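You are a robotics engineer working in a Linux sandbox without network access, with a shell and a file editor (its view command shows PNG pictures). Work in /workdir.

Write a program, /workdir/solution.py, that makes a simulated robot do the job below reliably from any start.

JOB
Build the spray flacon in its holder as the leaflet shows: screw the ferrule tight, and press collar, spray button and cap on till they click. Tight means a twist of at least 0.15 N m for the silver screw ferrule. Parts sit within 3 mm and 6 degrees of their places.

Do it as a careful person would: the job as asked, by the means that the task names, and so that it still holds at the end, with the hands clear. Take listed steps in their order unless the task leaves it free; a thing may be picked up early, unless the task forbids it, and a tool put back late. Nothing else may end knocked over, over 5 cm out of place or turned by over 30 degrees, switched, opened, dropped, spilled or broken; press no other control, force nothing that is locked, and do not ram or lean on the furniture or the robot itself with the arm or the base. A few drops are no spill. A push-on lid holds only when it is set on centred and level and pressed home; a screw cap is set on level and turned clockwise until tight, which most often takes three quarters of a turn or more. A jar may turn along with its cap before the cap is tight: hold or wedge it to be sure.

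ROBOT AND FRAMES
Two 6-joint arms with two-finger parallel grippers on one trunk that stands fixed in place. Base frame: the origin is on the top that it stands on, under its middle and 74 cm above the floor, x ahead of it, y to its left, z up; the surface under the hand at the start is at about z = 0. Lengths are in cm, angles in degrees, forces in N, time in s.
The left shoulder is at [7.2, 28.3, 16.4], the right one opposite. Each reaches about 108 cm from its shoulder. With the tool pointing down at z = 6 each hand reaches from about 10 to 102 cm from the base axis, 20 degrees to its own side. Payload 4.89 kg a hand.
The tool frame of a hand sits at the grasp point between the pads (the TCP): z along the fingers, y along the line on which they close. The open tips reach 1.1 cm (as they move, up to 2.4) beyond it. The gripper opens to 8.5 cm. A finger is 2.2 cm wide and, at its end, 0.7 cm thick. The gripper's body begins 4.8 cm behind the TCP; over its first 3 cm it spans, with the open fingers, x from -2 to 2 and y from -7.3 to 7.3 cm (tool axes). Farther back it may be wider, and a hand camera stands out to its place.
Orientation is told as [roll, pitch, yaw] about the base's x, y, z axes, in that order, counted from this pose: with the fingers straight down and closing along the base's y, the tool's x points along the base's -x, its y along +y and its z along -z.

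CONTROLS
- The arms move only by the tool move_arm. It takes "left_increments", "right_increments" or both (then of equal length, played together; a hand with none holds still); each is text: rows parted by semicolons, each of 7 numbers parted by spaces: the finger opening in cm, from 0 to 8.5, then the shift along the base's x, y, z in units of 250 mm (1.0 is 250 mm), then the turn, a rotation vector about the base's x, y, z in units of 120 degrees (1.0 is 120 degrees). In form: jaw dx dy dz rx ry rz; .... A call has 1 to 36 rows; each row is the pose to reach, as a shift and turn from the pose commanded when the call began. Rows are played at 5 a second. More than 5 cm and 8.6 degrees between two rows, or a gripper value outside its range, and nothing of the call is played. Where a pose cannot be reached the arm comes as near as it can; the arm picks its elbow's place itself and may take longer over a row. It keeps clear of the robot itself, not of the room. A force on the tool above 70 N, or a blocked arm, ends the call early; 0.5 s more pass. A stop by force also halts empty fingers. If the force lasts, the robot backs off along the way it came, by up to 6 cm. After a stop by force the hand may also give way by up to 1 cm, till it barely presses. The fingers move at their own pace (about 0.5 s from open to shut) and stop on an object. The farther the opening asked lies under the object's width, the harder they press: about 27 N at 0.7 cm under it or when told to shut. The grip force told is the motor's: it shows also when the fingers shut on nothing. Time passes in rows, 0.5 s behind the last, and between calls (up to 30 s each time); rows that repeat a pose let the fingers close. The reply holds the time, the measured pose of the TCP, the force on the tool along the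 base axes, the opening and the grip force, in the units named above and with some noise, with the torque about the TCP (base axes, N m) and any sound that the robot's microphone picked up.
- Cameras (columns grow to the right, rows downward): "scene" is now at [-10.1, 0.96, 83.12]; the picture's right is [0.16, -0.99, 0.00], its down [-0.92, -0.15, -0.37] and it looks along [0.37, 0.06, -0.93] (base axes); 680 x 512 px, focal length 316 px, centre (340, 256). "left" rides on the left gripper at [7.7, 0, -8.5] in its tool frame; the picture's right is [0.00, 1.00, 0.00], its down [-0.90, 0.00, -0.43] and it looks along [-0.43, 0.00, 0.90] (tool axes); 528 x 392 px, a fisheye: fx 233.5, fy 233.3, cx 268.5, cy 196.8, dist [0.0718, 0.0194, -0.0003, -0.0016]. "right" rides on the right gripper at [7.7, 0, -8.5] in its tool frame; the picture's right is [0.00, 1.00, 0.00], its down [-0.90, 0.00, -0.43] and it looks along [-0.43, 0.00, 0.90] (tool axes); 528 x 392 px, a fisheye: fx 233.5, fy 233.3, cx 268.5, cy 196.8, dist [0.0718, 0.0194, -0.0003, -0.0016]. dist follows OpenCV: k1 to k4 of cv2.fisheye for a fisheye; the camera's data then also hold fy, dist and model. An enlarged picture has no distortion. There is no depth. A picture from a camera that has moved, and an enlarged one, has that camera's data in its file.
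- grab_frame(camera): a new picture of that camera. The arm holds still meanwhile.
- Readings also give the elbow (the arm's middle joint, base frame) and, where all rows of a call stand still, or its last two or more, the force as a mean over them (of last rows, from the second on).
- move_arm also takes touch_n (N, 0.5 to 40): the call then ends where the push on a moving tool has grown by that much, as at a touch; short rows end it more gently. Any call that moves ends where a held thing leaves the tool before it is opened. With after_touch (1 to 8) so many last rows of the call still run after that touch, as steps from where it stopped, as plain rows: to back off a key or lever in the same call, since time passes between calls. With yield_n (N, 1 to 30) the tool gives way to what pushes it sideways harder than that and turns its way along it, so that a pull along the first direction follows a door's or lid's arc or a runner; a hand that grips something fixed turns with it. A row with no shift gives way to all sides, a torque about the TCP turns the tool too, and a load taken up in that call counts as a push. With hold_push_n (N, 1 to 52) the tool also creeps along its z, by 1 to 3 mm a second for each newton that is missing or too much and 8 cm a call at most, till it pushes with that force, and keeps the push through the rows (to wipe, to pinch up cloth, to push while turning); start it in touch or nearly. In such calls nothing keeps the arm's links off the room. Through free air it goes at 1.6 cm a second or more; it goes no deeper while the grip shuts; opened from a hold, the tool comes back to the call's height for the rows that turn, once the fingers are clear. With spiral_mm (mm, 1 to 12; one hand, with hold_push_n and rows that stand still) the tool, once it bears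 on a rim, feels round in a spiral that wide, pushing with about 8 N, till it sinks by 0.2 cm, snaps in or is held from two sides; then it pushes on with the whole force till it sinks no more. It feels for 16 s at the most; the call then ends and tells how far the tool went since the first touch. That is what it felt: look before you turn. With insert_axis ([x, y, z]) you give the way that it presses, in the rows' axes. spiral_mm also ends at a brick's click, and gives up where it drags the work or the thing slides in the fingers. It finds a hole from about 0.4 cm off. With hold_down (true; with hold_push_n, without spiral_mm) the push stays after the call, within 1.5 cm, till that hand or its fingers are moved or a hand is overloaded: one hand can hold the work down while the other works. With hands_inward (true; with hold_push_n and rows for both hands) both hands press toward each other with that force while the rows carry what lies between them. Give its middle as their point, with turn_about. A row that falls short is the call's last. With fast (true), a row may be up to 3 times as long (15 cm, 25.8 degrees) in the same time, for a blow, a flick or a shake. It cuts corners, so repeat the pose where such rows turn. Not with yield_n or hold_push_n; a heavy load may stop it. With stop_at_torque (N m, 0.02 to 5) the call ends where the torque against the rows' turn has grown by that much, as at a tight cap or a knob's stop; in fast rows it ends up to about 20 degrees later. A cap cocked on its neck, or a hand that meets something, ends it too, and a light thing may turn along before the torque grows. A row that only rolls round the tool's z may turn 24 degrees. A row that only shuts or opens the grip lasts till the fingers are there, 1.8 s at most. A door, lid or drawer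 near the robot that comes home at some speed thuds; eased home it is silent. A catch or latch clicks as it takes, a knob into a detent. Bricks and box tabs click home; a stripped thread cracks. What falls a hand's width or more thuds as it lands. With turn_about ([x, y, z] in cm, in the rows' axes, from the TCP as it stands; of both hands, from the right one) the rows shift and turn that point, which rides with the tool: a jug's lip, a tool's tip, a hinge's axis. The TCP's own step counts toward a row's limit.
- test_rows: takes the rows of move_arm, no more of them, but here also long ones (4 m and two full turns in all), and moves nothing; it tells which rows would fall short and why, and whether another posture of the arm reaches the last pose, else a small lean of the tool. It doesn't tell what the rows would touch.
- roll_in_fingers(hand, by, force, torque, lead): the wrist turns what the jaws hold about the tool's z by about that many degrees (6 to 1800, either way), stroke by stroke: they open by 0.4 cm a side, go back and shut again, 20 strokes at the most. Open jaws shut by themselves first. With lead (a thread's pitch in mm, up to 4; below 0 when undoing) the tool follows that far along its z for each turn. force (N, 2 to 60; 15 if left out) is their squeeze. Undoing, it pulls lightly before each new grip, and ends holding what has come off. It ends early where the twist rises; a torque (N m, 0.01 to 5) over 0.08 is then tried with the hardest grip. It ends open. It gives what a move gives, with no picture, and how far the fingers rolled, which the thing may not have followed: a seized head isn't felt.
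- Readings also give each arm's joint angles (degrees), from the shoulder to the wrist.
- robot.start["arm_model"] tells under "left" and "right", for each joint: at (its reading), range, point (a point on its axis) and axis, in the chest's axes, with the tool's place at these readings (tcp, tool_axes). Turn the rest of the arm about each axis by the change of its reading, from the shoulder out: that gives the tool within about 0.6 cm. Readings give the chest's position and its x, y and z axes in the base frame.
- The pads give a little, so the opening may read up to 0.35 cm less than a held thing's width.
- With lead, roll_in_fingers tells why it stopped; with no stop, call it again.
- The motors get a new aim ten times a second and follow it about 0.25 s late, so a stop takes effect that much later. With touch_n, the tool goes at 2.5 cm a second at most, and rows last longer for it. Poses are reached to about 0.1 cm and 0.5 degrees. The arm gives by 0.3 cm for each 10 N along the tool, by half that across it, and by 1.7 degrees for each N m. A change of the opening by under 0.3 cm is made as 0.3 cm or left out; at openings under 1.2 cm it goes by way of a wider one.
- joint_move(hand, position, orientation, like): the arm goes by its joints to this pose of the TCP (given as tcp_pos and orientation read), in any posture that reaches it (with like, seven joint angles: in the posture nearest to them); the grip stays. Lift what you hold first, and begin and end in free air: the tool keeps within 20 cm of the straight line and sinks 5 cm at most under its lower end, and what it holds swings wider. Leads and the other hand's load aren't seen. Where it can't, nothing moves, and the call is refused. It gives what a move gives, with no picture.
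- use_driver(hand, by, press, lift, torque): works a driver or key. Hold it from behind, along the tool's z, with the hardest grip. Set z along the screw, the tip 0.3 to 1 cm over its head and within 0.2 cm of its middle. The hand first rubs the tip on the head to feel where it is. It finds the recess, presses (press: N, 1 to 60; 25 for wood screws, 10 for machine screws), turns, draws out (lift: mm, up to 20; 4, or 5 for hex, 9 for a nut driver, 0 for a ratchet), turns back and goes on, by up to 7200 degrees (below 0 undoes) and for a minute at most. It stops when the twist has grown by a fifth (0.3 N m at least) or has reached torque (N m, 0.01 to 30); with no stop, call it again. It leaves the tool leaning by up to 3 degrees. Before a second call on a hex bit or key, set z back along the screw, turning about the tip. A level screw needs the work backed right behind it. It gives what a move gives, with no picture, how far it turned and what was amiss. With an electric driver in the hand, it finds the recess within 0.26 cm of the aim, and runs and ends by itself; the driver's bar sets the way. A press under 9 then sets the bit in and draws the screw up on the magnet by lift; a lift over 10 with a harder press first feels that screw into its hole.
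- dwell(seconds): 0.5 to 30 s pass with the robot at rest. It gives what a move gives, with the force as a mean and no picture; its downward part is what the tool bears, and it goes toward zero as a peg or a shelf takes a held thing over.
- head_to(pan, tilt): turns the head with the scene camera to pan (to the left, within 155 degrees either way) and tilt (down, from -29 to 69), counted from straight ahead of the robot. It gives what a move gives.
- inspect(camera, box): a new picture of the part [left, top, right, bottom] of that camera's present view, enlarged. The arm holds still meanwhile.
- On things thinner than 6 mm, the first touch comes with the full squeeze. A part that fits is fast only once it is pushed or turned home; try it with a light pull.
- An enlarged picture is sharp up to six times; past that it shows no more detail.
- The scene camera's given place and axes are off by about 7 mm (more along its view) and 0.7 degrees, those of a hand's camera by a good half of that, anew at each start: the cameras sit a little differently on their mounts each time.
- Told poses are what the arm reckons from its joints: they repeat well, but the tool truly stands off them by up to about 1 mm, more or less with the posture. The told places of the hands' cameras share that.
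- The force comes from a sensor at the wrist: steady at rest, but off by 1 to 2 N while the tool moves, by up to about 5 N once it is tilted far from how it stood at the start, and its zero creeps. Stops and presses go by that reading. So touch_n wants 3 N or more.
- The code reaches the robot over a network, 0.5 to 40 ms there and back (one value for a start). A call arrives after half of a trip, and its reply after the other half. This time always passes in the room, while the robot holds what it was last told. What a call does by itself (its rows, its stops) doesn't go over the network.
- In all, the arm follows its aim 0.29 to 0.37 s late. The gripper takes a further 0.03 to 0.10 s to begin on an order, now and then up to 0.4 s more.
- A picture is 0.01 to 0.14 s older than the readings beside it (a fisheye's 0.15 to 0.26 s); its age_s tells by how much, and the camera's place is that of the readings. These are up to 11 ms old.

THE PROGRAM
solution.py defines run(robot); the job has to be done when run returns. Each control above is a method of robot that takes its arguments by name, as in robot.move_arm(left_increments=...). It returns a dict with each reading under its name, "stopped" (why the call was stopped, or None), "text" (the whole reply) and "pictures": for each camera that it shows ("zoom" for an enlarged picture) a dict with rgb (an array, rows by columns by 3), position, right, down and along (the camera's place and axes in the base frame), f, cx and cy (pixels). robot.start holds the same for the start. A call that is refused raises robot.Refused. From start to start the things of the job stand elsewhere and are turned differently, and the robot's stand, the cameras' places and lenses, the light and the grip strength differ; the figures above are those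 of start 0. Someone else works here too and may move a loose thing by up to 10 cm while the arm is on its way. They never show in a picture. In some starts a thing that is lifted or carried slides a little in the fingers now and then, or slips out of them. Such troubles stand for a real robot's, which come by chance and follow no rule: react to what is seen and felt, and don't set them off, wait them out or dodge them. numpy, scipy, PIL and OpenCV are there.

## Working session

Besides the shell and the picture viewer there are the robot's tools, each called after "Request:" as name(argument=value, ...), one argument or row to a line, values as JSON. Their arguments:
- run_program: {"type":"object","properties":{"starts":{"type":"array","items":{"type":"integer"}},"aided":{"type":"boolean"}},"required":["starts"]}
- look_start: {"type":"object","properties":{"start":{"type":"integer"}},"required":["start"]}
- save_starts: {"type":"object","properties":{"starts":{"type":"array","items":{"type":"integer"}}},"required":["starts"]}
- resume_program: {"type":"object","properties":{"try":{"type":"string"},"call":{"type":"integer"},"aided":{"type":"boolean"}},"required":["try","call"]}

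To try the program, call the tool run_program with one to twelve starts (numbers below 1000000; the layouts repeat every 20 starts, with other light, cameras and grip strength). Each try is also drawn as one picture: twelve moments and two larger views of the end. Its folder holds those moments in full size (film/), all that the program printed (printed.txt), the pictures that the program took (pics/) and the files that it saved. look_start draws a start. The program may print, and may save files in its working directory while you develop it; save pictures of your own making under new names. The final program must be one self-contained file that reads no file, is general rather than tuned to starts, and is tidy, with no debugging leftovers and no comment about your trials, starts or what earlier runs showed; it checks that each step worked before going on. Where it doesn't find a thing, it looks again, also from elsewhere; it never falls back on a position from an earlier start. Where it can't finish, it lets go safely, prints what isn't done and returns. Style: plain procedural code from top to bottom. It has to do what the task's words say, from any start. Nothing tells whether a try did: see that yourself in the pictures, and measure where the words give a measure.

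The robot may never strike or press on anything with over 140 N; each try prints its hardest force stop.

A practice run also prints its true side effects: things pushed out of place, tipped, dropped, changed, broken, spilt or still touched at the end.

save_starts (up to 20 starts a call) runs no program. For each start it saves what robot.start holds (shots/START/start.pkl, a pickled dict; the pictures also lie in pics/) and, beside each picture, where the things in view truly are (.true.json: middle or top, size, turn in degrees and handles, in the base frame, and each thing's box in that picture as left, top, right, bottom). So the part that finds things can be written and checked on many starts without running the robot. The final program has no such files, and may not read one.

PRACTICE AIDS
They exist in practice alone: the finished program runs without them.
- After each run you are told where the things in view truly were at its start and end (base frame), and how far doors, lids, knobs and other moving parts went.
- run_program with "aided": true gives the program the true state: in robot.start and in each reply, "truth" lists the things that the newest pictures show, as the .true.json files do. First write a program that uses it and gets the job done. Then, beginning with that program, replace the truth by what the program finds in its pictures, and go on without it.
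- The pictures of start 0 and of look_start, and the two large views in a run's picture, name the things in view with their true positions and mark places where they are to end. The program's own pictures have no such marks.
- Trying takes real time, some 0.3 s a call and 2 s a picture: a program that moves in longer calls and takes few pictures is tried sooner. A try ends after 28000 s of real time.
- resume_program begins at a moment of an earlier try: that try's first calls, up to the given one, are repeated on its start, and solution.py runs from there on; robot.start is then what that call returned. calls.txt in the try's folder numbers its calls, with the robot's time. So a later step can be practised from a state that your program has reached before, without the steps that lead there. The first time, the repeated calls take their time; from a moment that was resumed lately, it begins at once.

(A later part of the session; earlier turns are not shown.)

```bash
cd /workdir && cat src/d_detect.py src/e_motion.py
```

```text
# ---------------------------------------------------------------- finding things

def tints(view):
    """Each pixel's colour against the table's, which is the commonest green in the picture."""
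    if 'tints' not in view:
        red, green, blue = cv2.split(np.log(cv2.GaussianBlur(view['rgb'].astype(np.float32), (0, 0), 1.2) + 1))
        values = np.dstack([(red + blue) / 2 - green, (red - blue) / 2, green])
        sample = values[::3, ::3].reshape(-1, 3)
        sample = sample[(sample[:, 0] < -.06) & (abs(sample[:, 1]) < .2)]
        table = np.array([-.12, 0, 5])
        for span in (1, .04, .025):
            near = sample[abs(sample[:, :2] - table[:2]).max(1) < span]
            if len(near) > 50:
                table = np.median(near, axis=0)
        view['tints'] = (values - table).astype(np.float32)
        less_green, warmer, brighter = cv2.split(view['tints'])
        view['table'] = (np.hypot(less_green / .045, warmer / .09) < 1) & (brighter > -1.1)
    return view['tints']


def coloured(view, name):
    values = tints(view)
    return np.any([cv2.inRange(values, *zip(*ranges)) for ranges in COLOURS[name]], axis=0)


def silhouette(view, things, grow=0.):
    """The pixels that the things cover, each grown by so many centimetres."""
    mask = np.zeros(view['rgb'].shape[:2], np.uint8)
    for name, middle, rotation in things:
        for low, high, a, b, corner, solid in SHAPES[name]:
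            xy = outline(a + grow, b + grow, corner + grow, radius(name) / 3)[0]
            local = np.vstack([np.c_[xy, np.full(len(xy), z - length(name) / 2)] for z in (low - grow, high + grow)])
            pixels = project(view, local @ rotation.T + middle)
            if solid and abs(pixels).max() < 3000:
                cv2.fillConvexPoly(mask, cv2.convexHull(np.rint(pixels).astype(np.int32)), 1)
    return mask > 0


def table_grid(step):
    x, y = np.meshgrid(np.arange(-10, 75, step), np.arange(-65, 65, step), indexing='ij')
    return np.dstack([x, y, 0 * x])


def quality(view, thing, covered):
    """How well edges, colour and the bare table round it agree with a thing: 0 to 1."""
    body = silhouette(view, [thing])
    around = silhouette(view, [thing], 1.) & ~silhouette(view, [thing], .35) & ~covered
    if (body & ~covered).sum() < max(20, .5 * body.sum()) or not around.any():
        return 0
    colour = coloured(view, thing[0])[body & ~covered].mean()
    return edge_score(view, thing) * min(1, colour / .5) * min(1, view['table'][around].mean() / .65)


def flat_freedom(thing):
    """Sliding on the table, and turning on it where that changes the look."""
    symmetric = is_round(thing[0]) and abs(thing[2][2, 2]) > .99
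    return np.diag([1, 1, 0, 0, 0, 20])[[0, 1] if symmetric else [0, 1, 5]]


def detect(view, name, rest, others, count=3):
    """The likeliest places of a thing in a picture as (quality, thing); rest is its height and rotation."""
    height, rotation = rest
    covered = silhouette(view, others, .3)
    grid = table_grid(.25)
    pixels = project(view, grid + [0, 0, .3 if name in ('stand', 'holder') else height])
    size = 4 * min(radius(name), 4)
    own = lookup(view, coloured(view, name) & ~covered, pixels).astype(np.float32)
    clutter = lookup(view, ~view['table'] & ~covered, pixels).astype(np.float32)
    response = cv2.GaussianBlur(own, (0, 0), size / 2) - cv2.GaussianBlur(clutter, (0, 0), 1.5 * size + 2)
    response *= in_picture(view, pixels, 4)
    upright = abs(rotation[2, 2]) > .99
    yaws = [0] if upright and is_round(name) else np.arange(0, 180 if upright else 360, 12)
    found = []
    for _ in range(count):
        peak = np.unravel_index(response.argmax(), response.shape)
        if response[peak] < .06:
            break
        response[np.linalg.norm(grid - grid[peak], axis=2) < radius(name) + .8] = 0
        thing = name, grid[peak] + [0, 0, height], rotation
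        thing = search(view, thing, .5 * radius(name) + .4, yaws)[1]
        thing = search(view, thing, .35, np.arange(-8, 9, 4) if len(yaws) > 1 else [0])[1]
        thing = refine(view, thing, flat_freedom(thing))[1]
        found.append((quality(view, thing, covered), thing))
    return sorted(found, key=lambda item: -item[0])


def usual_rest(name):
    return (1.95, turn('y', -90)) if name == 'cap' else (length(name) / 2, np.eye(3))


def fit_mount(views, thing, mount, others):
    """The camera's mounting error and the place of a fixed thing, from several pictures of it."""
    for reach in (.5, .3, .2, .12, .08, .06):
        marked = []
        for view in views:
            points, tangents = edges(thing, remount(view, mount)['eye'], others)
            marks = edge_marks(view, points, tangents, max(1.5, reach * scale(view, thing[1])))
            marked.append((view, points - thing[1], marks))

        def residuals(x):
            rows = [misfit(remount(view, x[:6]), points @ turn('z', x[8]).T + thing[1] + [x[6], x[7], 0], marks)
                    for view, points, marks in marked]
            return np.concatenate(rows + [x[:6]])

        fit = least_squares(residuals, np.r_[mount, 0, 0, 0], loss='cauchy', f_scale=6 * reach, max_nfev=20)
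        mount, thing = fit.x[:6], shifted(thing, np.r_[fit.x[6:8], 0, 0, 0, fit.x[8]])
    return np.mean([edge_score(remount(view, mount), thing, others) for view in views]), mount, thing


# ---------------------------------------------------------------- moving
# A pose is (x, y, z, yaw, pitch) of the working hand; pitch 0 points the fingers straight down.

def arm():
    return ARMS[STATE['hand']]


def reading(name):
    return np.array(STATE['reply'][STATE['hand'] + '_' + name], float)


def frame(pose):
    return np.array(pose[:3], float), turn('ZY', pose[3:]) @ DOWN


def measured():
    return reading('tcp_pos'), turn('xyz', reading('orientation')) @ DOWN


def raised(pose, by):
    return np.add(pose, [0, 0, by, 0, 0])


def at_height(pose, z):
    return raised(pose, z - pose[2])


def adopt_measured_pose():
    joints = reading('joint angles')
    roughly = SIDE[STATE['hand']] * (joints[0] - joints[6])
    _, pitch, yaw = reading('orientation')
    arm()['pose'] = np.r_[reading('tcp_pos'), roughly + wrap(yaw - roughly), pitch]
    arm()['aim'] = measured()


def waypoints(path, step, swing):
    poses = [arm()['pose']]
    for goal in path:
        change = goal - poses[-1]
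        count = int(np.ceil(max(np.linalg.norm(change[:3]) / step, np.linalg.norm(change[3:]) / swing) - 1e-6))
        poses += [poses[-1] + change * (k + 1) / count for k in range(count)]
    return poses[1:]


def increments(poses):
    position, rotation = arm()['aim']
    rows = []
    for goal, turned in map(frame, poses):
        twist = Rotation.from_matrix(turned @ rotation.T).as_rotvec(degrees=True)
        rows.append(' '.join('%.5f' % v for v in (arm()['jaw'], *(goal - position) / 25, *twist / 120)))
    return {STATE['hand'] + '_increments': '; '.join(rows)}


def reachable(path):
    poses = waypoints(path, 12, 30) or [arm()['pose']]
    return 'fall short' not in STATE['robot'].test_rows(**increments(poses[-36:]))['text']


def move(path=(), jaw=None, hold=0, step=4.5, swing=8., **options):
    """Moves the working hand through the poses; True if it got to the last one unhindered."""
    if jaw is not None:
        arm()['jaw'] = float(np.clip(jaw, 0, 8.5))
    poses = waypoints(path, step, swing)
    poses += (poses[-1:] or [arm()['pose']]) * hold
    for first in range(0, len(poses), 36):
        chunk, before = poses[first:first + 36], arm()['pose']
        reply = STATE['reply'] = STATE['robot'].move_arm(**increments(chunk), **options)
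        STATE['clicked'] |= 'heard: snap' in reply['text'] or 'heard: click' in reply['text']
        arm()['pose'], arm()['aim'] = chunk[-1], frame(chunk[-1])
        (position, rotation), (goal, turned) = measured(), arm()['aim']
        astray = np.linalg.norm(position - goal) > .25 or abs(rotation - turned).max() > .03
        if reply['stopped'] or astray:
            adopt_measured_pose()
            if 'touch_n' in options and np.allclose(np.delete(chunk[-1] - before, 2), 0):
                arm()['pose'] = at_height(before, position[2])
                arm()['aim'] = frame(arm()['pose'])
            return False
    return True


def rest():
    STATE['reply'] = STATE['robot'].dwell(seconds=.5)


def look(point, half):
    """An enlarged picture round a point, so many pixels of the camera's own picture to each side."""
    position, rotation = measured()
    offset, axes, lens = arm()['camera']
    x, y, z = ((point - position) @ rotation - offset) @ axes
    aside = np.hypot(x, y) + 1e-6
    pixel = [lens['cx'], lens['cy']] + lens['f'] * np.arctan2(aside, z) * np.array([x, y]) / aside
    corner = np.clip(pixel - half, 0, np.array(lens['rgb'].shape[1::-1]) - 2 * half)
    box = [int(v) for v in (*corner, *corner + 2 * half)]
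    picture = STATE['robot'].inspect(camera=STATE['hand'], box=box)['pictures']['zoom']
    return make_view(picture, arm()['mount'])


def tip_reach(width):
    """How far the fingertips stand out beyond the tool's point at an opening."""
    return np.sqrt(5.715 ** 2 - (width / 2 - .6) ** 2) - 3.315


def fingers():
    """The two fingers as things, for what they hide."""
    position, rotation = measured()
    width = float(reading('grip_width'))
    return [('finger', position + rotation @ [0, side * (width / 2 + .4), tip_reach(width) - 2], rotation)
            for side in (-1, 1)]


# ---------------------------------------------------------------- keeping clear

def heading(hand, point):
    """The direction in which the arm stretches when its wrist is over a point."""
    x, y = np.subtract(point[:2], ARMS[hand]['base'])
    return np.degrees(np.arctan2(y, x) - SIDE[hand] * np.arcsin(min(1, 13.3 / np.hypot(x, y))))


def within_wrist(hand, point, yaw):
    """The yaw, give or take whole turns, that the wrist can reach over a point, or None."""
    offset = wrap(yaw - heading(hand, point))
    return heading(hand, point) + offset if abs(offset) < 166 else None


def hand_balls(hand, pose, jaw):
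    """Balls (x, y, z, radius) that cover fingers, gripper, camera, wrist and the forearm's end."""
    tip, y = tip_reach(jaw), jaw / 2
    half = [(x, y + out, tip - back, r) for x in (-.65, .65)
            for out, back, r in ((.4, .45, .45), (.55, 1.5, .6), (.7, 2.6, .7), (1.2, 3.8, .9), (2.2, 5, 1.1))]
    half += [(0, 5.6, -6.5, 1.3), (0, 5.2, -8.5, 1.3), (0, 2.8, -6.6, 1.9)]
    balls = np.array(half + [(x, -y, z, r) for x, y, z, r in half]
                     + [(0, 0, z, 4) for z in (-10.5, -14, -18)] + [(7.7, 0, -9.5, 2.3), (5, 0, -12, 2)])
    position, rotation = frame(pose)
    balls[:, :3] = balls[:, :3] @ rotation.T + position
    wrist = position - 24.2 * rotation[:, 2]
    forward, leftward, _ = turn('z', heading(hand, wrist)).T
    link = np.cross(rotation[:, 2], leftward)
    knuckle = wrist - 10 * link / np.linalg.norm(link)
    forearm = knuckle - 13.3 * SIDE[hand] * leftward
    links = [wrist, knuckle, (knuckle + forearm) / 2, forearm, forearm - 8 * forward + [0, 0, 2]]
    return np.vstack([balls, np.c_[links, np.full(len(links), 5.)]])


def surface(thing):
    name, middle, rotation = thing
    rings = [np.c_[xy, np.full(len(xy), z - length(name) / 2)]
             for low, high, a, b, corner, solid in SHAPES[name] if solid
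             for xy in [outline(a, b, corner, .6)[0]] for z in np.linspace(low, high, int(high - low) + 2)]
    return np.vstack(rings) @ rotation.T + middle


def obstacles(leave_out=None):
    """Columns (x, y, height) of the known things, and of the clutter with sloping and upright sides."""
    known = [surface(thing) for name, thing in THINGS.items() if name != leave_out]
    return [np.vstack([np.zeros((0, 3))] + known), *STATE['clutter']]


def gap(balls, columns):
    """The least distance between the balls and the columns."""
    near = columns[np.all((columns[:, :2] > balls[:, :2].min(0) - 8) & (columns[:, :2] < balls[:, :2].max(0) + 8), 1)]
    if not len(near):
        return 8
    apart = balls[:, None, :3] - near
    apart[..., 2] = np.maximum(apart[..., 2], 0)
    return (np.linalg.norm(apart, axis=2) - balls[:, 3:]).min()


def crowding(balls, columns):
    """Zero with room all round, and growing as the balls come near or into things."""
    return sum(weight * max(0, 1.2 - gap(balls, c)) for weight, c in zip((3, 1.5, .3), columns))


def map_clutter(views):
    """Marks whatever is neither bare table nor a known thing, as high as the pictures allow."""
    grid = table_grid(1.)
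    heights = np.full(grid.shape[:2], 27.)
    pictured = np.zeros(grid.shape[:2], bool)
    for view in views:
        tints(view)
        free = cv2.medianBlur((view['table'] | silhouette(view, THINGS.values(), .4)).astype(np.uint8), 5)
        pictured |= in_picture(view, project(view, grid))
        for z in range(0, 27, 2):
            heights = np.where(lookup(view, free, project(view, grid + [0, 0, z])), np.minimum(heights, z), heights)
    heights *= pictured
    sloping = np.minimum(heights, 2.8 * distance_transform_edt(heights > 0))
    STATE['clutter'] = [np.c_[grid[heights > 0][:, :2], h[heights > 0]] for h in (sloping, heights)]


def carried(pose):
    """The held part where it is when the hand is at a pose."""
    name, middle, rotation = STATE['held']
    position, turned = frame(pose)
    return name, position + turned @ middle, turned @ rotation


def route(goal):
    """The lowest path up, across and down to a pose that clears everything."""
    start, held = arm()['pose'], STATE['held']
    columns = obstacles()
    for height in np.arange(max(start[2], goal[2]), 33, 3):
        clear = True
        for share in np.linspace(0, 1, int(np.linalg.norm((goal - start) * [1, 1, 0, .15, .3]) / 3) + 2):
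            pose = at_height(start + (goal - start) * share, height)
            balls = hand_balls(STATE['hand'], pose, arm()['jaw'])
            if held:
                load = surface(carried(pose))
                balls = np.vstack([balls, np.c_[load, np.zeros(len(load))][::4]])
            clear = clear and gap(balls, columns[0]) > 1.4 and gap(balls, columns[1]) > 1.4
        if clear:
            break
    else:
        height = max(start[2], goal[2], 33)
    return [at_height(start, height), at_height(goal, height), goal]


def travel(goal, jaw=None):
    """Goes to a pose through free air and comes to rest there."""
    goal = np.array(goal, float)
    if jaw is not None:
        arm()['jaw'] = min(jaw, 8.5)
    path = route(goal)
    if move(path, hold=2):
        return True
    return not STATE['reply']['stopped'] and np.linalg.norm(arm()['pose'] - goal) < 3 and move([goal], hold=2)


def park():
    goal = np.array(PARKED[STATE['hand']], float)
    move([at_height(arm()['pose'], goal[2]), goal])


def switch_to(hand):
    if hand != STATE['hand']:
        park()
        THINGS['holder'] = ARMS[hand].get('holder', THINGS['holder'])
        STATE['hand'] = hand
```

```bash
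cd /workdir && cat src/f_find.py src/g_pick.py
```

```text
# ---------------------------------------------------------------- looking round

def all_but(*names):
    return [thing for name, thing in THINGS.items() if name not in names]


def yaw_of(thing):
    """The direction of a standing thing's long side, or that in which a lying thing's foot points."""
    rotation = thing[2]
    x, y, _ = rotation[:, 0] if abs(rotation[2, 2]) > .7 else -rotation[:, 2]
    return np.degrees(np.arctan2(y, x))


def upright(thing):
    return thing[2][2, 2] > .95


def overview(x, y, z=36):
    travel([x, y, z, 0, 0], jaw=8.5)
    return look(np.array([x - 2, y, 0]), 125)


def best_sighting(views, name):
    """Where the pictures agree best that a thing is, or None."""
    found = [item for view in views for item in detect(view, name, usual_rest(name), all_but(name))]
    found = [(score, thing) for score, thing in found if score > .42]

    def support(item):
        return item[0] + .15 * sum(s for s, t in found if np.linalg.norm(t[1] - item[1][1]) < 1.5)

    return max(found, key=support)[1] if found else None


def calibrate():
    """Measures the holder and the working hand's camera together, from four sides."""
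    holder = THINGS['holder']
    x, y = holder[1][:2]
    views = []
    for dx, dy, yaw in ((-2, -5, 0), (-2, 5, 0), (0, 0, 90), (0, 0, -90)):
        point = np.array([x + dx, y + dy, max(15, stack_top() + 6)])
        if not travel([*point, heading(STATE['hand'], point) + wrap(yaw - heading(STATE['hand'], point)), 0], 8.5):
            continue
        views.append(look(holder[1], 85))
    if len(views) < 3:
        raise RuntimeError('the holder cannot be reached')
    others = all_but('holder')
    starts = [search(view, holder, 1.5, others=others)[1][1] for view in views]
    holder = 'holder', np.mean(starts, axis=0), holder[2]
    score, mount, holder = fit_mount(views, holder, arm()['mount'], others)
    if score < .4:
        raise RuntimeError('the holder is not seen clearly')
    arm()['mount'] = mount
    arm()['holder'] = THINGS['holder'] = holder


def survey():
    """Finds the holder, the pump's stand and the loose parts, and maps everything else."""
    views = [overview(x, y) for x, y in SURVEY]
    spare = list(WIDER_SURVEY)
    for name in ('holder', 'sleeve', 'cap', 'plate', 'collar', 'insert', 'stand', 'flacon', 'ferrule', 'button'):
        thing = best_sighting(views, name)
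        while thing is None and spare:
            views.append(overview(*spare.pop(0), z=32))
            thing = best_sighting(views[-1:], name)
        if thing is None and name in ('holder', 'stand'):
            raise RuntimeError('the %s is not to be seen' % name)
        if thing is not None:
            THINGS[name] = thing
        if name == 'stand':
            THINGS['pump'] = pump_in_stand()
        if name == 'holder':
            map_clutter(views)
            calibrate()
            views = [remount(view, arm()['mount']) for view in views]
    map_clutter(views)


def pump_in_stand():
    return 'pump', np.r_[THINGS['stand'][1][:2], PUMP_FOOT + length('pump') / 2], np.eye(3)


def search_for(name, near=None):
    """Looks for a part that is not where it was: first round that place, then everywhere."""
    THINGS.pop(name, None)
    places = SURVEY + WIDER_SURVEY
    if near is not None:
        places = [(max(near[0], 20), near[1])] + sorted(places, key=lambda p: np.linalg.norm(p - near[:2]))
    for x, y in places:
        if not reachable(route(np.array([x, y, 30, 0, 0.]))):
            continue
        thing = best_sighting([overview(x, y, 30)], name)
        if thing is not None:
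            THINGS[name] = thing
            return
    raise RuntimeError('the %s is not to be found' % name)


def sight(view, name):
    """A part's exact place in a close picture: where it is expected, or elsewhere in it, or None."""
    others = all_but(name) + fingers()
    if name == 'pump':
        stand = search(view, THINGS['stand'], 1., others=all_but('stand'))[1]
        THINGS['stand'] = refine(view, stand, flat_freedom(stand), all_but('stand'))[1]
        return refine(view, pump_in_stand(), flat_freedom(stand), all_but(name), reach=.08)[1]
    thing = THINGS[name]
    freedom = flat_freedom(thing)
    thing = search(view, thing, .8, (-6, -3, 0, 3, 6) if len(freedom) > 2 else (0,), others)[1]
    thing = refine(view, thing, freedom, others)[1]
    if quality(view, thing, silhouette(view, others, .3)) > .42:
        return thing
    found = detect(view, name, usual_rest(name), others)
    return found[0][1] if found and found[0][0] > .45 else None


def ring_harmonic(view, thing, radii, height, order, image):
    """The angle at which a pattern with so many repeats round a thing's axis peaks, and its strength."""
    name, middle, rotation = thing
    angles = np.radians(np.arange(0, 360, 3))
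    ring = np.c_[np.cos(angles), np.sin(angles), 0 * angles]
    points = np.array([r * ring + [0, 0, height - length(name) / 2] for r in radii]) @ rotation.T + middle
    wave = (lookup(view, image, project(view, points)).mean(0) * np.exp(1j * order * angles)).mean()
    return np.degrees(np.angle(wave)) / order, abs(wave)


def nozzle_direction(view, button):
    """The direction of the light nozzle on the button's side, or None if it faces away."""
    _, middle, _ = button
    towards = view['eye'] - middle
    angles = np.degrees(np.arctan2(towards[1], towards[0])) + np.arange(-75, 76)
    light = view['root'].min(2)

    def band(z, spread):
        around = np.radians(angles[:, None] + np.linspace(-spread, spread, 5))
        points = np.dstack([.7 * np.cos(around), .7 * np.sin(around), np.full(around.shape, z - .66)]) + middle
        return lookup(view, light, project(view, points)).mean(1)

    contrast = (band(.82, 7) + band(.95, 14) + band(1.06, 7)) / 3 - np.maximum(band(.4, 10), band(.55, 10))
    if contrast.max() < 1.:
        return None
    peak = (contrast > contrast.max() / 2) & (abs(angles - angles[contrast.argmax()]) < 30)
    return np.average(angles[peak], weights=contrast[peak])


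# ---------------------------------------------------------------- picking up

def grip_width(name, across=0):
    """The width between the pads; across is 0 or 180 for a flat part's narrow way, else its wide way."""
    prism = max((p for p in SHAPES[name] if p[5] and p[1] > TIPS[name] + .1), key=lambda p: p[2])
    return 2 * (prism[3] if across % 180 == 0 else prism[2])


def grasp_pose(thing, yaw, width):
    name, middle, _ = thing
    tips = middle[2] - length(name) / 2 + TIPS[name] if upright(thing) else max(.3, middle[2] - 1.2)
    return np.array([middle[0], middle[1], tips + tip_reach(width), yaw, 0])


def grasps(hand, thing):
    """The ways to take a part from above as (cost, pose, width), cheapest first."""
    name = thing[0]
    columns = obstacles(name)
    if is_round(name) and upright(thing):
        ways = [(yaw, grip_width(name), 0) for yaw in range(0, 360, 15)]
    else:
        ways = [(yaw_of(thing) + across, grip_width(name, across), .8 * (across % 180 > 0))
                for across in ((0, 90, 180, 270) if upright(thing) else (0, 180))]
    options = []
    for yaw, width, cost in ways:
        yaw = within_wrist(hand, thing[1], yaw)
        if yaw is not None:
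            pose = grasp_pose(thing, yaw, width)
            cost += crowding(hand_balls(hand, pose, width + 1.4), columns)
            options.append((cost + abs(yaw - ARMS[hand]['pose'][3]) / 1000, pose, width))
    return sorted(options, key=lambda option: option[0])


def hover_over(pose, thing):
    return at_height(pose, max(pose[2] + 3, surface(thing)[:, 2].max() + 5.5))


def choose_grasp(thing):
    """The best grasp that an arm can reach; the other arm takes over where it does clearly better."""
    options = [(cost + .7 * (hand != STATE['hand']), hand, pose, width)
               for hand in ARMS for cost, pose, width in grasps(hand, thing)[:12]]
    options.sort(key=lambda option: option[0])
    for limit in (options[0][0] + 1, np.inf):
        for hand in dict.fromkeys(option[1] for option in options):
            for cost, _, pose, width in [o for o in options if o[1] == hand and o[0] < limit]:
                switch_to(hand)
                if reachable(route(hover_over(pose, thing)) + [pose]):
                    if 'holder' not in arm():
                        calibrate()
                    return pose, width
    raise RuntimeError('the %s is out of reach' % thing[0])


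def approach(name):
    """Brings a hand over a part and measures the part from there; returns the grasp's pose and width."""
    for _ in range(6):
        if name not in THINGS:
            search_for(name)
        expected = THINGS[name]
        pose, width = choose_grasp(expected)
        travel(hover_over(pose, expected), jaw=width + 1.4)
        thing = sight(look(expected[1], 110), name)
        if thing is None:
            search_for(name, expected[1])
            continue
        THINGS[name] = thing
        turned = 0 if is_round(name) and upright(thing) else wrap(yaw_of(thing) - yaw_of(expected), 180)
        if np.linalg.norm(thing[1] - expected[1]) < 1.2 and abs(turned) < 12:
            return grasp_pose(thing, pose[3] + turned, width), width
    raise RuntimeError('the %s cannot be made out' % name)


def holds(width):
    return abs(reading('grip_width') - width) < .4 and reading('grip_force') > 8


def close_on(thing, pose, width, back=(0, 0, 1)):
    """Goes in to a grasp against the direction back and shuts the fingers; True if they hold the part."""
    name, middle, rotation = thing
    away = np.r_[back, 0, 0]
    depth = np.max((surface(thing) - pose[:3]) @ back) + tip_reach(width) + .6
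    move([pose + away * depth])
    if move([pose], step=.5, touch_n=6):
        move(jaw=0, hold=2)
        if holds(width):
            position, turned = measured()
            STATE['held'] = name, (middle - position) @ turned * [1, 0, 1], turned.T @ rotation
            STATE['width'] = width
            del THINGS[name]
            return True
    move(jaw=width + 1.4, hold=2)
    move([pose + away * (depth + 2)])
    return False


def let_go(back=(0, 0, 1)):
    """Opens the fingers where the part stands and draws them clear of it."""
    thing = THINGS[STATE['held'][0]] = carried(arm()['pose'])
    STATE['held'] = None
    move(jaw=STATE['width'] + 1.4, hold=2)
    depth = np.max((surface(thing) - arm()['pose'][:3]) @ back) + 4.5
    move([arm()['pose'] + np.r_[back, 0, 0] * depth], hold=2)


def still_held():
    """False, with the part noted as lost, if it has left the fingers."""
    if STATE['held'] and not holds(STATE['width']):
        STATE['lost_at'] = arm()['pose'][:3]
        STATE['held'] = None
    return STATE['held'] is not None


def pose_for(middle, yaw, pitch=0):
    """The hand's pose that brings the held part's middle to a point."""
    return np.r_[middle - frame([0, 0, 0, yaw, pitch])[1] @ STATE['held'][1], yaw, pitch]


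def set_down(pose, back=(0, 0, 1)):
    """Lowers the held part till it stands on the table and lets go."""
    pose = raised(pose, -surface(carried(pose))[:, 2].min())
    if travel(raised(pose, 1)) and still_held():
        move([raised(pose, -.3)], step=.3, touch_n=4)
        let_go(back)


# ---------------------------------------------------------------- standing a lying part up

def tipping_ways(hand, thing, columns):
    """Ways to take a lying part aslant and stand it on its foot, as (cost, grasp, pose at the end)."""
    name, middle, rotation = thing
    width = grip_width(name)
    grip_point = middle + .15 * length(name) * rotation[:, 2]
    ways = []
    for across, pitch, after in ((0, -30, 60), (180, 60, -30)):
        yaw = within_wrist(hand, middle, yaw_of(thing) + across)
        if yaw is None:
            continue
        grasp, end = [np.r_[point - (tip_reach(width) - 1.2) * frame([0, 0, 0, yaw, p])[1][:, 2], yaw, p]
                      for point, p in ((grip_point, pitch), (np.r_[middle[:2], .65 * length(name)], after))]
        ways.append((sum(crowding(hand_balls(hand, p, width + 1.4), columns) for p in (grasp, end)), grasp, end))
    return ways


def tipping_path(grasp, end):
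    before, after = [p - np.r_[6 * frame(p)[1][:, 2], 0, 0] for p in (grasp, end)]
    return route(before) + [grasp, raised(grasp, 5), raised(end, 4), end, after, raised(after, 6)]


def roomy_places(thing):
    """The lying part at the places and headings where it can be tipped up, the best first."""
    name, middle, rotation = thing
    hand, columns = STATE['hand'], obstacles(name)
    places = []
    for x in range(22, 47, 6):
        for y in range(-30, 31, 6):
            if min(gap(np.array([[x, y, 0, 7.]]), c) for c in columns) < 0:
                continue
            for yaw in (0, 90, 180, 270):
                laid = name, np.array([x, y, middle[2]]), turn('z', heading(hand, (x, y)) + yaw - yaw_of(thing)) @ rotation
                stretch = abs(np.linalg.norm(laid[1][:2] - ARMS[hand]['base']) - 48)
                places += [(cost + stretch / 100 + np.linalg.norm(laid[1] - middle) / 200, laid, grasp, end)
                           for cost, grasp, end in tipping_ways(hand, laid, columns) if cost < .1]
    return sorted(places, key=lambda place: place[0])


def foot_end_checked(thing):
    """The lying cap, turned end for end if the end that faces the camera is not the one assumed."""
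    name, middle, rotation = thing
    pose = arm()['pose']
    travel(pose - np.r_[turn('z', pose[3]) @ [4, 0, 0], 0, 0])
    view = look(middle, 70)
    facing = np.sign((view['eye'] - middle) @ rotation[:, 2])
    tints(view)

    def brightness(radii):
        face = [[r * np.cos(a), r * np.sin(a), facing * length(name) / 2] for r in radii for a in range(25)]
        return np.median(lookup(view, view['tints'][..., 2], project(view, face @ rotation.T + middle)))

    open_end = brightness((.2, .5, .8)) < -1.15
    if open_end == (facing > 0):
        thing = name, middle, turn('z', 180) @ rotation
    return refine(view, thing, flat_freedom(thing), all_but(name))[1]


def stand_up(name, pose, width):
    """Tips the lying part under the hand onto its foot, or first lays it where there is room for that."""
    thing = THINGS[name] = foot_end_checked(THINGS[name])
    for cost, grasp, end in sorted(tipping_ways(STATE['hand'], thing, obstacles(name)), key=lambda way: way[0]):
        path = tipping_path(grasp, end)
        if cost < .3 and reachable(path):
            travel(path[2], jaw=width + 1.4)
            if close_on(thing, grasp, width, -frame(grasp)[1][:, 2]):
                move([raised(grasp, 5), raised(end, 4)])
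                if still_held():
                    set_down(end, -frame(end)[1][:, 2])
            move([raised(arm()['pose'], 6)])
            if name in THINGS and upright(THINGS[name]):
                THINGS[name] = name, np.r_[THINGS[name][1][:2], length(name) / 2], np.eye(3)
            return
    for _, laid, grasp, end in roomy_places(thing)[:25]:
        yaw = within_wrist(STATE['hand'], laid[1], pose[3] + yaw_of(laid) - yaw_of(thing))
        if yaw is not None and reachable(tipping_path(grasp, end)):
            travel(hover_over(pose, thing))
            if close_on(thing, pose, width):
                set_down(pose_for(laid[1], yaw))
            if name in THINGS:
                THINGS[name] = name, np.r_[THINGS[name][1][:2], thing[1][2]], turn('z', yaw_of(THINGS[name]) - yaw_of(thing)) @ thing[2]
            return
    raise RuntimeError('there is no room to stand the %s up' % name)


def find_mark(name):
    """Sets the standing button's or cap's rotation by its nozzle or its flower."""
    start = arm()['pose']
    for turned in (0, 120, -120, 60, -60, 180):
        if turned:
            yaw = within_wrist(STATE['hand'], start, start[3] + turned)
            pose = np.r_[start[:3], yaw or 0, 0]
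            while crowding(hand_balls(STATE['hand'], pose, arm()['jaw']), obstacles(name)) > 1 and pose[2] < 20:
                pose = raised(pose, 3)
            if yaw is None or not reachable(route(pose)):
                continue
            travel(pose)
        view = look(THINGS[name][1], 44)
        thing = name, THINGS[name][1], np.eye(3)
        thing = refine(view, thing, flat_freedom(thing), all_but(name))[1]
        if name == 'cap':
            angle = ring_harmonic(view, thing, (.6, .75, .9), length(name), 6, view['root'][..., 1])[0]
        else:
            angle = nozzle_direction(view, thing)
        if angle is not None:
            THINGS[name] = name, THINGS[name][1], turn('z', angle)
            return
    raise RuntimeError('the nozzle is not to be seen')


def pick_up(name):
    """Takes a part from above, upright; False if this go did not end with it in the fingers."""
    pose, width = approach(name)
    if not upright(THINGS[name]):
        stand_up(name, pose, width)
        return False
    if name in ('button', 'cap'):
        find_mark(name)
        travel(hover_over(pose, THINGS[name]))
    if not close_on(THINGS[name], pose, width):
        return False
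    move([raised(pose, 9 if name == 'pump' else 1.5)], step=2)
    return still_held()
```

```bash
cd /workdir && cat src/h_build.py dev/hooks.py dev/lib.py dev/truth.py
```

```text
# ---------------------------------------------------------------- building

def stack_top():
    return max([length('holder')] + [SEATS[name] + length(name) for name in STATE['built']])


def seated(name, yaw=None):
    """The part at its place on what is built so far."""
    holder = THINGS['holder']
    shift, turned = STATE['lean']
    yaw = yaw_of(holder) + turned if yaw is None else yaw
    return name, np.r_[holder[1][:2] + shift, SEATS[name] + length(name) / 2], turn('z', yaw)


def placing_pose(name):
    """The hand's pose that puts the held part on its seat, turned as the leaflet shows it."""
    hand, target = STATE['hand'], seated(name)
    own = yaw_of(carried([0, 0, 0, 0, 0]))
    front = 180 + wrap(yaw_of(target) - 90, 180)
    if name == 'ferrule':
        yaws = [heading(hand, target[1]) + 160]
    elif name == 'button':
        yaws = front - own + np.array([0, 3, -3, 6, -6, 15, -15])
    elif name == 'cap':
        yaws = front - own + np.arange(0, 360, 60)
    elif is_round(name):
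        yaws = np.arange(0, 360, 30)
    else:
        yaws = yaw_of(target) - own + np.array([0, 180])
    columns = obstacles('holder')
    options = []
    for rank, yaw in enumerate(yaws):
        yaw = within_wrist(hand, target[1], yaw)
        if yaw is not None:
            pose = pose_for(target[1], yaw)
            cost = crowding(hand_balls(hand, raised(pose, 1), STATE['width'] + 1.4), columns)
            options.append((rank if name == 'button' else cost + abs(yaw - arm()['pose'][3]) / 1000, pose))
    return min(options, key=lambda option: option[0])[1]


def measure_in_hand():
    """Corrects where the part sits in the fingers, from a picture of it."""
    position, rotation = measured()
    name, middle, turned = STATE['held']
    thing = name, position + rotation @ middle, rotation @ turned
    view = look(thing[1], int(np.clip(20 * max(radius(name), length(name) / 2) + 25, 44, 120)))
    score, thing = refine(view, thing, flat_freedom(('pump', 0, np.eye(3)) if is_round(name) else thing), fingers())
    if score > .3:
        STATE['held'] = name, (thing[1] - position) @ rotation, rotation.T @ thing[2]


def sink(goal, bias):
    """Lowers the held part towards a pose, giving way to what pushes it aside; how far it stays short."""
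    for force in (5, 5, 8, 8):
        move([at_height(arm()['pose'], goal[2] - .2)], step=.3, touch_n=force)
        short = reading('tcp_pos')[2] - goal[2]
        if short < .22 or not still_held():
            break
        aside = reading('wrist_force')[:2] - bias[:2]
        move([arm()['pose'] + [*np.clip(aside / 40, -.08, .08), .15, 0, 0]])
    return short


def ease_off(bias):
    """Takes the push off after the hand has pressed by itself."""
    depth = max(0, reading('wrist_force')[2] - bias[2]) / 24
    adopt_measured_pose()
    arm()['pose'] = raised(arm()['pose'], -depth)
    arm()['aim'] = arm()['aim'][0] - [0, 0, depth], arm()['aim'][1]
    move([raised(arm()['pose'], depth)])


def press_home(goal):
    """Presses the held part down till it clicks."""
    for force in (14, 24, 34):
        if not STATE['clicked'] and still_held():
            move([at_height(arm()['pose'], goal[2] - .2 - force / 24)], step=.2, touch_n=force)
    move([at_height(arm()['pose'], reading('tcp_pos')[2] + .1)])
    return STATE['clicked']


def screw_tight(goal, bias):
    """Turns the ferrule clockwise, stroke by stroke, till the twist is well over what tight asks."""
    middle = heading(STATE['hand'], goal)
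    zero = reading('torque')[2]
    for _ in range(6):
        pose = arm()['pose']
        free = move([np.r_[pose[:3], middle - 150, 0]], swing=12, hold_push_n=4, stop_at_torque=.08)
        ease_off(bias)
        if STATE['reply']['stopped'] or arm()['pose'][3] > middle - 145:
            while arm()['pose'][3] > middle - 164 and still_held():
                rest()
                if reading('torque')[2] - zero > TIGHT:
                    return reading('tcp_pos')[2] < goal[2] + .25
                move([arm()['pose'] - [0, 0, 0, 4, 0]])
        if not still_held():
            return False
        move(jaw=STATE['width'] + 1.4, hold=1)
        pose = np.r_[seated('ferrule')[1][:2], reading('tcp_pos')[2], arm()['pose'][3], 0]
        move([pose])
        move([np.r_[pose[:3], middle + 160, 0]], swing=23)
        move(jaw=0, hold=2)
    return False


def put_on(name):
    """Sets the held part on its seat and makes it fast; True if that is done."""
    goal = placing_pose(name)
    above = stack_top() - SEATS[name]
    if not travel(raised(goal, above + 1.5)) or not still_held():
        return False
    bias = reading('wrist_force')
    measure_in_hand()
    goal = placing_pose(name)
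    move([raised(goal, above + .6)], hold=1)
    STATE['clicked'] = False
    spare = {'ferrule': THREAD_LENGTH, 'collar': .2, 'button': .2, 'cap': .3}.get(name, 0)
    short = sink(raised(goal, spare), bias)
    if short >= .22 and still_held():
        move(hold=3, hold_push_n=8, spiral_mm=3)
        ease_off(bias)
        short = sink(raised(goal, spare), bias)
    if short >= .22 or not still_held():
        return False
    if name == 'ferrule':
        return screw_tight(goal, bias)
    return press_home(goal) if name in CLICKING else True


def check_seat(name):
    """Looks at the part just let go; if it sits right, its place guides the next one."""
    expected = seated(name)
    others = [seated(below) for below in STATE['built']] + [THINGS['holder']] + fingers()
    view = look(expected[1] + [0, 0, length(name) / 2 - 1], 70)
    score, thing = refine(view, expected, flat_freedom(expected), others)
    shift = thing[1][:2] - THINGS['holder'][1][:2]
    if score < .25 or np.linalg.norm(shift) > .3:
        return False
    STATE['lean'] = shift, wrap(yaw_of(thing) - yaw_of(THINGS['holder']), 180)
    return True


def put_aside():
    """Lifts the held part off the flacon and stands it on free table, the pump in its stand."""
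    name = STATE['held'][0]
    move([raised(arm()['pose'], max(1, stack_top() + 1.5 - surface(carried(arm()['pose']))[:, 2].min()))], step=1.5)
    if not still_held():
        return
    if name == 'pump':
        goal = pose_for(pump_in_stand()[1], 0)
        travel(raised(goal, 9))
        move([goal], step=.4, touch_n=5)
        let_go()
        return
    columns = obstacles()
    poses = [pose_for(np.array([x, y, length(name) / 2]), 0) for x in range(20, 45, 4) for y in range(-28, 29, 4)]
    poses.sort(key=lambda p: np.linalg.norm(p[:2] - arm()['pose'][:2]))
    set_down(next(p for p in poses if min(gap(np.array([[*p[:2], 0, 8.]]), c) for c in columns) > 0
                  and reachable(route(p))))
    if name in THINGS:
        THINGS[name] = name, np.r_[THINGS[name][1][:2], length(name) / 2], turn('z', yaw_of(THINGS[name]))


def mount(name):
    for _ in range(8):
        if not pick_up(name):
            continue
        if put_on(name):
            let_go()
            if check_seat(name):
                THINGS[name] = seated(name)
                STATE['built'].append(name)
                return
            raise RuntimeError('the %s does not sit right' % name)
        if still_held():
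            put_aside()
    raise RuntimeError('the %s does not go on' % name)


def set_up(robot):
    start = robot.start
    THINGS.clear()
    STATE.update(robot=robot, reply=start, held=None, width=0, clicked=False, built=[],
                 lean=(np.zeros(2), 0), clutter=[np.zeros((0, 3))] * 2)
    for hand in ('left', 'right'):
        STATE['hand'] = hand
        lens = start['pictures'][hand]
        position, rotation = measured()
        camera = (lens['position'] - position) @ rotation, rotation.T @ np.c_[lens['right'], lens['down'], lens['along']]
        ARMS[hand] = {'jaw': 8.5, 'mount': np.zeros(6), 'camera': (*camera, lens),
                      'base': np.add(start['arm_model'][hand]['point'][0], start['chest position'])[:2]}
        adopt_measured_pose()
        if hand == 'left':
            park()
    move([at_height(arm()['pose'], 36)])


def run(robot):
    set_up(robot)
    try:
        survey()
        for name in ORDER:
            mount(name)
    except (RuntimeError, robot.Refused) as trouble:
        print('Stopped: %s.' % trouble)
        if still_held():
            put_aside()
    move([raised(arm()['pose'], 8)])
    missing = [name for name in ORDER if name not in STATE['built']]
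    print('Not mounted: %s.' % ', '.join(missing) if missing else 'The flacon is built.')


# ================= DEV HOOKS =================
import pickle, time, sys, traceback
np.set_printoptions(suppress=True, linewidth=250, precision=2)
LOG = []
def _t(): return '%6.1f' % STATE['reply'].get('t', 0)
def _say(*a): print(_t(), *a)
def _fmt(x):
    if isinstance(x, tuple) and len(x) == 3 and isinstance(x[0], str):
        return '%s@%s y%.1f t%.1f' % (x[0], np.round(x[1], 2), yaw_of(x), np.degrees(np.arccos(np.clip(x[2][2, 2], -1, 1))))
    if isinstance(x, (tuple, list)): return '(' + ', '.join(map(_fmt, x)) + ')'
    if isinstance(x, (float, np.floating)): return '%.2f' % x
    if isinstance(x, dict): return 'view'
    return str(x)
def _trace(name, args=False):
    f = globals()[name]
    def g(*a, **k):
        r = f(*a, **k)
        _say(name, _fmt(a) if args else '', '->', _fmt(r))
        return r
    globals()[name] = g
_move = move
def move(path=(), **k):
    n0 = STATE.get('calls', 0)
    r = _move(path, **k); R = STATE['reply']; h = STATE['hand']
    extra = [l[:200] for l in R['text'].split('\n') if not l.startswith(('t:', 'left_', 'right_', 'chest', 'head ', 'left joints', 'right joints', 'truth'))]
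    extra = [l.replace('the force on the tool changed by as much as was asked', 'TOUCH').replace("the commanded pose now lies on the row's line, as far along as the tool got", '') for l in extra]
    _say('   mv', h[0], np.array(path[-1]) if len(path) else '', {a: b for a, b in k.items() if a not in ('hold', 'step', 'swing')}, '' if r else 'STOP', R[h + '_tcp_pos'], R[h + '_orientation'], 'F', R[h + '_wrist_force'], 'T', R[h + '_torque'][2], 'w', R[h + '_grip_width'], R[h + '_grip_force'], extra or '')
    return r
_look = look
def look(point, half):
    v = _look(point, half)
    LOG.append(dict(who=sys._getframe(1).f_code.co_name, told=v['told'], f=v['f'], centre=v['centre'], mount=arm()['mount'], hand=STATE['hand'], tool=measured(), width=float(reading('grip_width')),
                    things=dict(THINGS), held=STATE['held'], built=list(STATE['built']), lean=STATE['lean'], t=STATE['reply']['t'], truth=STATE.get('truth')))
    _say('look #%d' % (len(LOG) - 1), LOG[-1]['who'])
    return v
_refine = refine
def refine(view, thing, *a, **k):
    r = _refine(view, thing, *a, **k); who = sys._getframe(1).f_code.co_name
    if who != 'detect': _say('   refine', who, '%.2f' % r[0], _fmt(r[1]), 'd', r[1][1] - thing[1])
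    return r
_reachable = reachable
def reachable(path):
    r = _reachable(path)
    if not r: _say('   unreachable', STATE['hand'], path[-1])
    return r
for _n in TRACE: _trace(_n, True)
_calibrate = calibrate
def calibrate():
    _calibrate(); _say('calibrated', STATE['hand'], np.round(arm()['mount'], 3), _fmt(arm()['holder']))
_run = run
def run(robot):
    inspect = robot.inspect
    class Spy:
        start = robot.start; Refused = robot.Refused
        def __getattr__(self, n):
            f = getattr(robot, n)
            def g(**k):
                r = f(**k)
                if n == 'inspect': STATE['truth'] = r.get('truth')
                return r
            return g
    t0 = time.time(); c0 = time.process_time()
    out = sys.stdout; sys.stdout = open('trace.txt', 'w')
    try: _run(Spy())
    except Exception: traceback.print_exc(file=sys.stdout); raise
    finally:
        sys.stdout.close(); sys.stdout = out
        pickle.dump(dict(log=LOG, clutter=STATE['clutter']), open('log.pkl', 'wb'))
        print(''.join(l for l in open('trace.txt') if l.startswith(('Stopped', 'Not m', 'The fl'))).strip(), 'real %d cpu %d' % (time.time() - t0, time.process_time() - c0))
import sys,glob,json,pickle,time
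sys.path.insert(0,'/workdir/dev')
from truth import truth
for f in sorted(glob.glob('/workdir/src/*.py')): exec(compile(open(f).read(),f,'exec'))
np.set_printoptions(suppress=True,linewidth=200,precision=3)
def load(f):
    d=json.load(open(f[:-4]+'.json')); d={k:(np.array(v) if isinstance(v,list) else v) for k,v in d.items()}
    d['rgb']=cv2.imread(f)[...,::-1].copy(); return d
def overlay(view,things,sc=2,im=None,col=(255,0,0),others=()):
    if im is None: im=cv2.resize(view['rgb'],None,fx=sc,fy=sc,interpolation=cv2.INTER_CUBIC)
    for t in things:
        for u in project(view,edges(t,view['eye'],others)[0]): 
            if abs(u).max()<5000: cv2.circle(im,(int((u[0]+.5)*sc*16-8),int((u[1]+.5)*sc*16-8)),14,col,-1,cv2.LINE_AA,4)
    return im
def save(f,ims,nc):
    h=max(i.shape[0] for i in ims);w=max(i.shape[1] for i in ims)
    W=np.zeros((h*((len(ims)+nc-1)//nc),w*nc,3),np.uint8)
    for k,i in enumerate(ims):
        if i.ndim==2: i=np.dstack([i]*3)
        W[k//nc*h:k//nc*h+i.shape[0],k%nc*w:k%nc*w+i.shape[1]]=i
    cv2.imwrite(f,W[...,::-1])
def true_thing(n,t):
    R=turn('z',t['yaw'])
    if n=='cap' and t['tilt']>45: R=R@turn('y',-90)
    z={'cap':1.95,'pump':5.75}.get(n,length(n)/2)
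    return (n,np.array([*t['centre'][:2],z]),R)
def getrun(d):
    d=glob.glob(f'/workdir/runs/{d}*')[0]
    L=pickle.load(open(d+'/log.pkl','rb'))['log']; F=sorted(glob.glob(d+'/pics/*_zoom.png'))[-len(L):]
    for l,f in zip(L,F): l['file']=f
    return L
def getview(l): return make_view(load(l['file']),l['mount'])
def getfingers(l):
    p,R=l['tool']; w=l['width']
    return [('finger',p+R@[0,s*(w/2+.4),tip_reach(w)-2],R) for s in(-1,1)]
def inhand(l):
    p,R=l['tool']; n,m,Q=l['held']; return (n,p+R@m,R@Q)
def label(im,s):
    im=np.ascontiguousarray(im); cv2.putText(im,s,(4,16),0,.55,(0,0,0),3); cv2.putText(im,s,(4,16),0,.55,(255,255,0),1); return im
import json,glob,numpy as np
SH={'leather sleeve':'sleeve','square flacon':'flacon','gold shoulder plate':'plate','blue neck insert':'insert','dip tube pump':'pump','silver screw ferrule':'ferrule','gold collar':'collar','black spray button':'button','walnut cap':'cap','flacon leaflet':'leaflet'}
def truth(s):
    T={}
    for f in sorted(glob.glob(f'/workdir/shots/{s%20}/pics/*.true.json')):
        for t in json.load(open(f))['things']:
            T[SH.get(t['name'],t['name'])]=t
    return T
if __name__=='__main__':
    for s in range(20):
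        T=truth(s)
        print(s,' '.join('%s(%.0f,%.0f%s)'%(k[:4],*T[k]['centre'][:2],(',%d'%T[k]['yaw'] if k in('cap','leaflet') else '')) if k in T else k[:4]+'?' for k in SH.values()))
```

```bash
cd /workdir && ls runs; ls runs/015*; ls runs/015*/film | head -20; cat runs/015*/printed.txt | cut -c1-220 | head -20; nproc; free -g
```

```text
002_start0
003_start0
004_start0
005_start0
006_start0
007_start0
008_start0
009_start0
010_start0
011_start0
012_start0
013_start21
013_start22
013_start23
013_start25
013_start28
013_start29
013_start31
013_start33
013_start35
013_start38
014_start0
015_start40
calls.txt
film
film.png
log.pkl
pics
printed.txt
solution.py
trace.txt
00_0s.png
01_28s.png
02_52s.png
03_75s.png
04_99s.png
05_138s.png
06_169s.png
07_209s.png
08_260s.png
09_331s.png
10_391s.png
11_476s.png
The flacon is built. real 950 cpu 25
2
               total        used        free      shared  buff/cache   available
Mem:               3           0           3           0           0           3
Swap:              0           0           0
```

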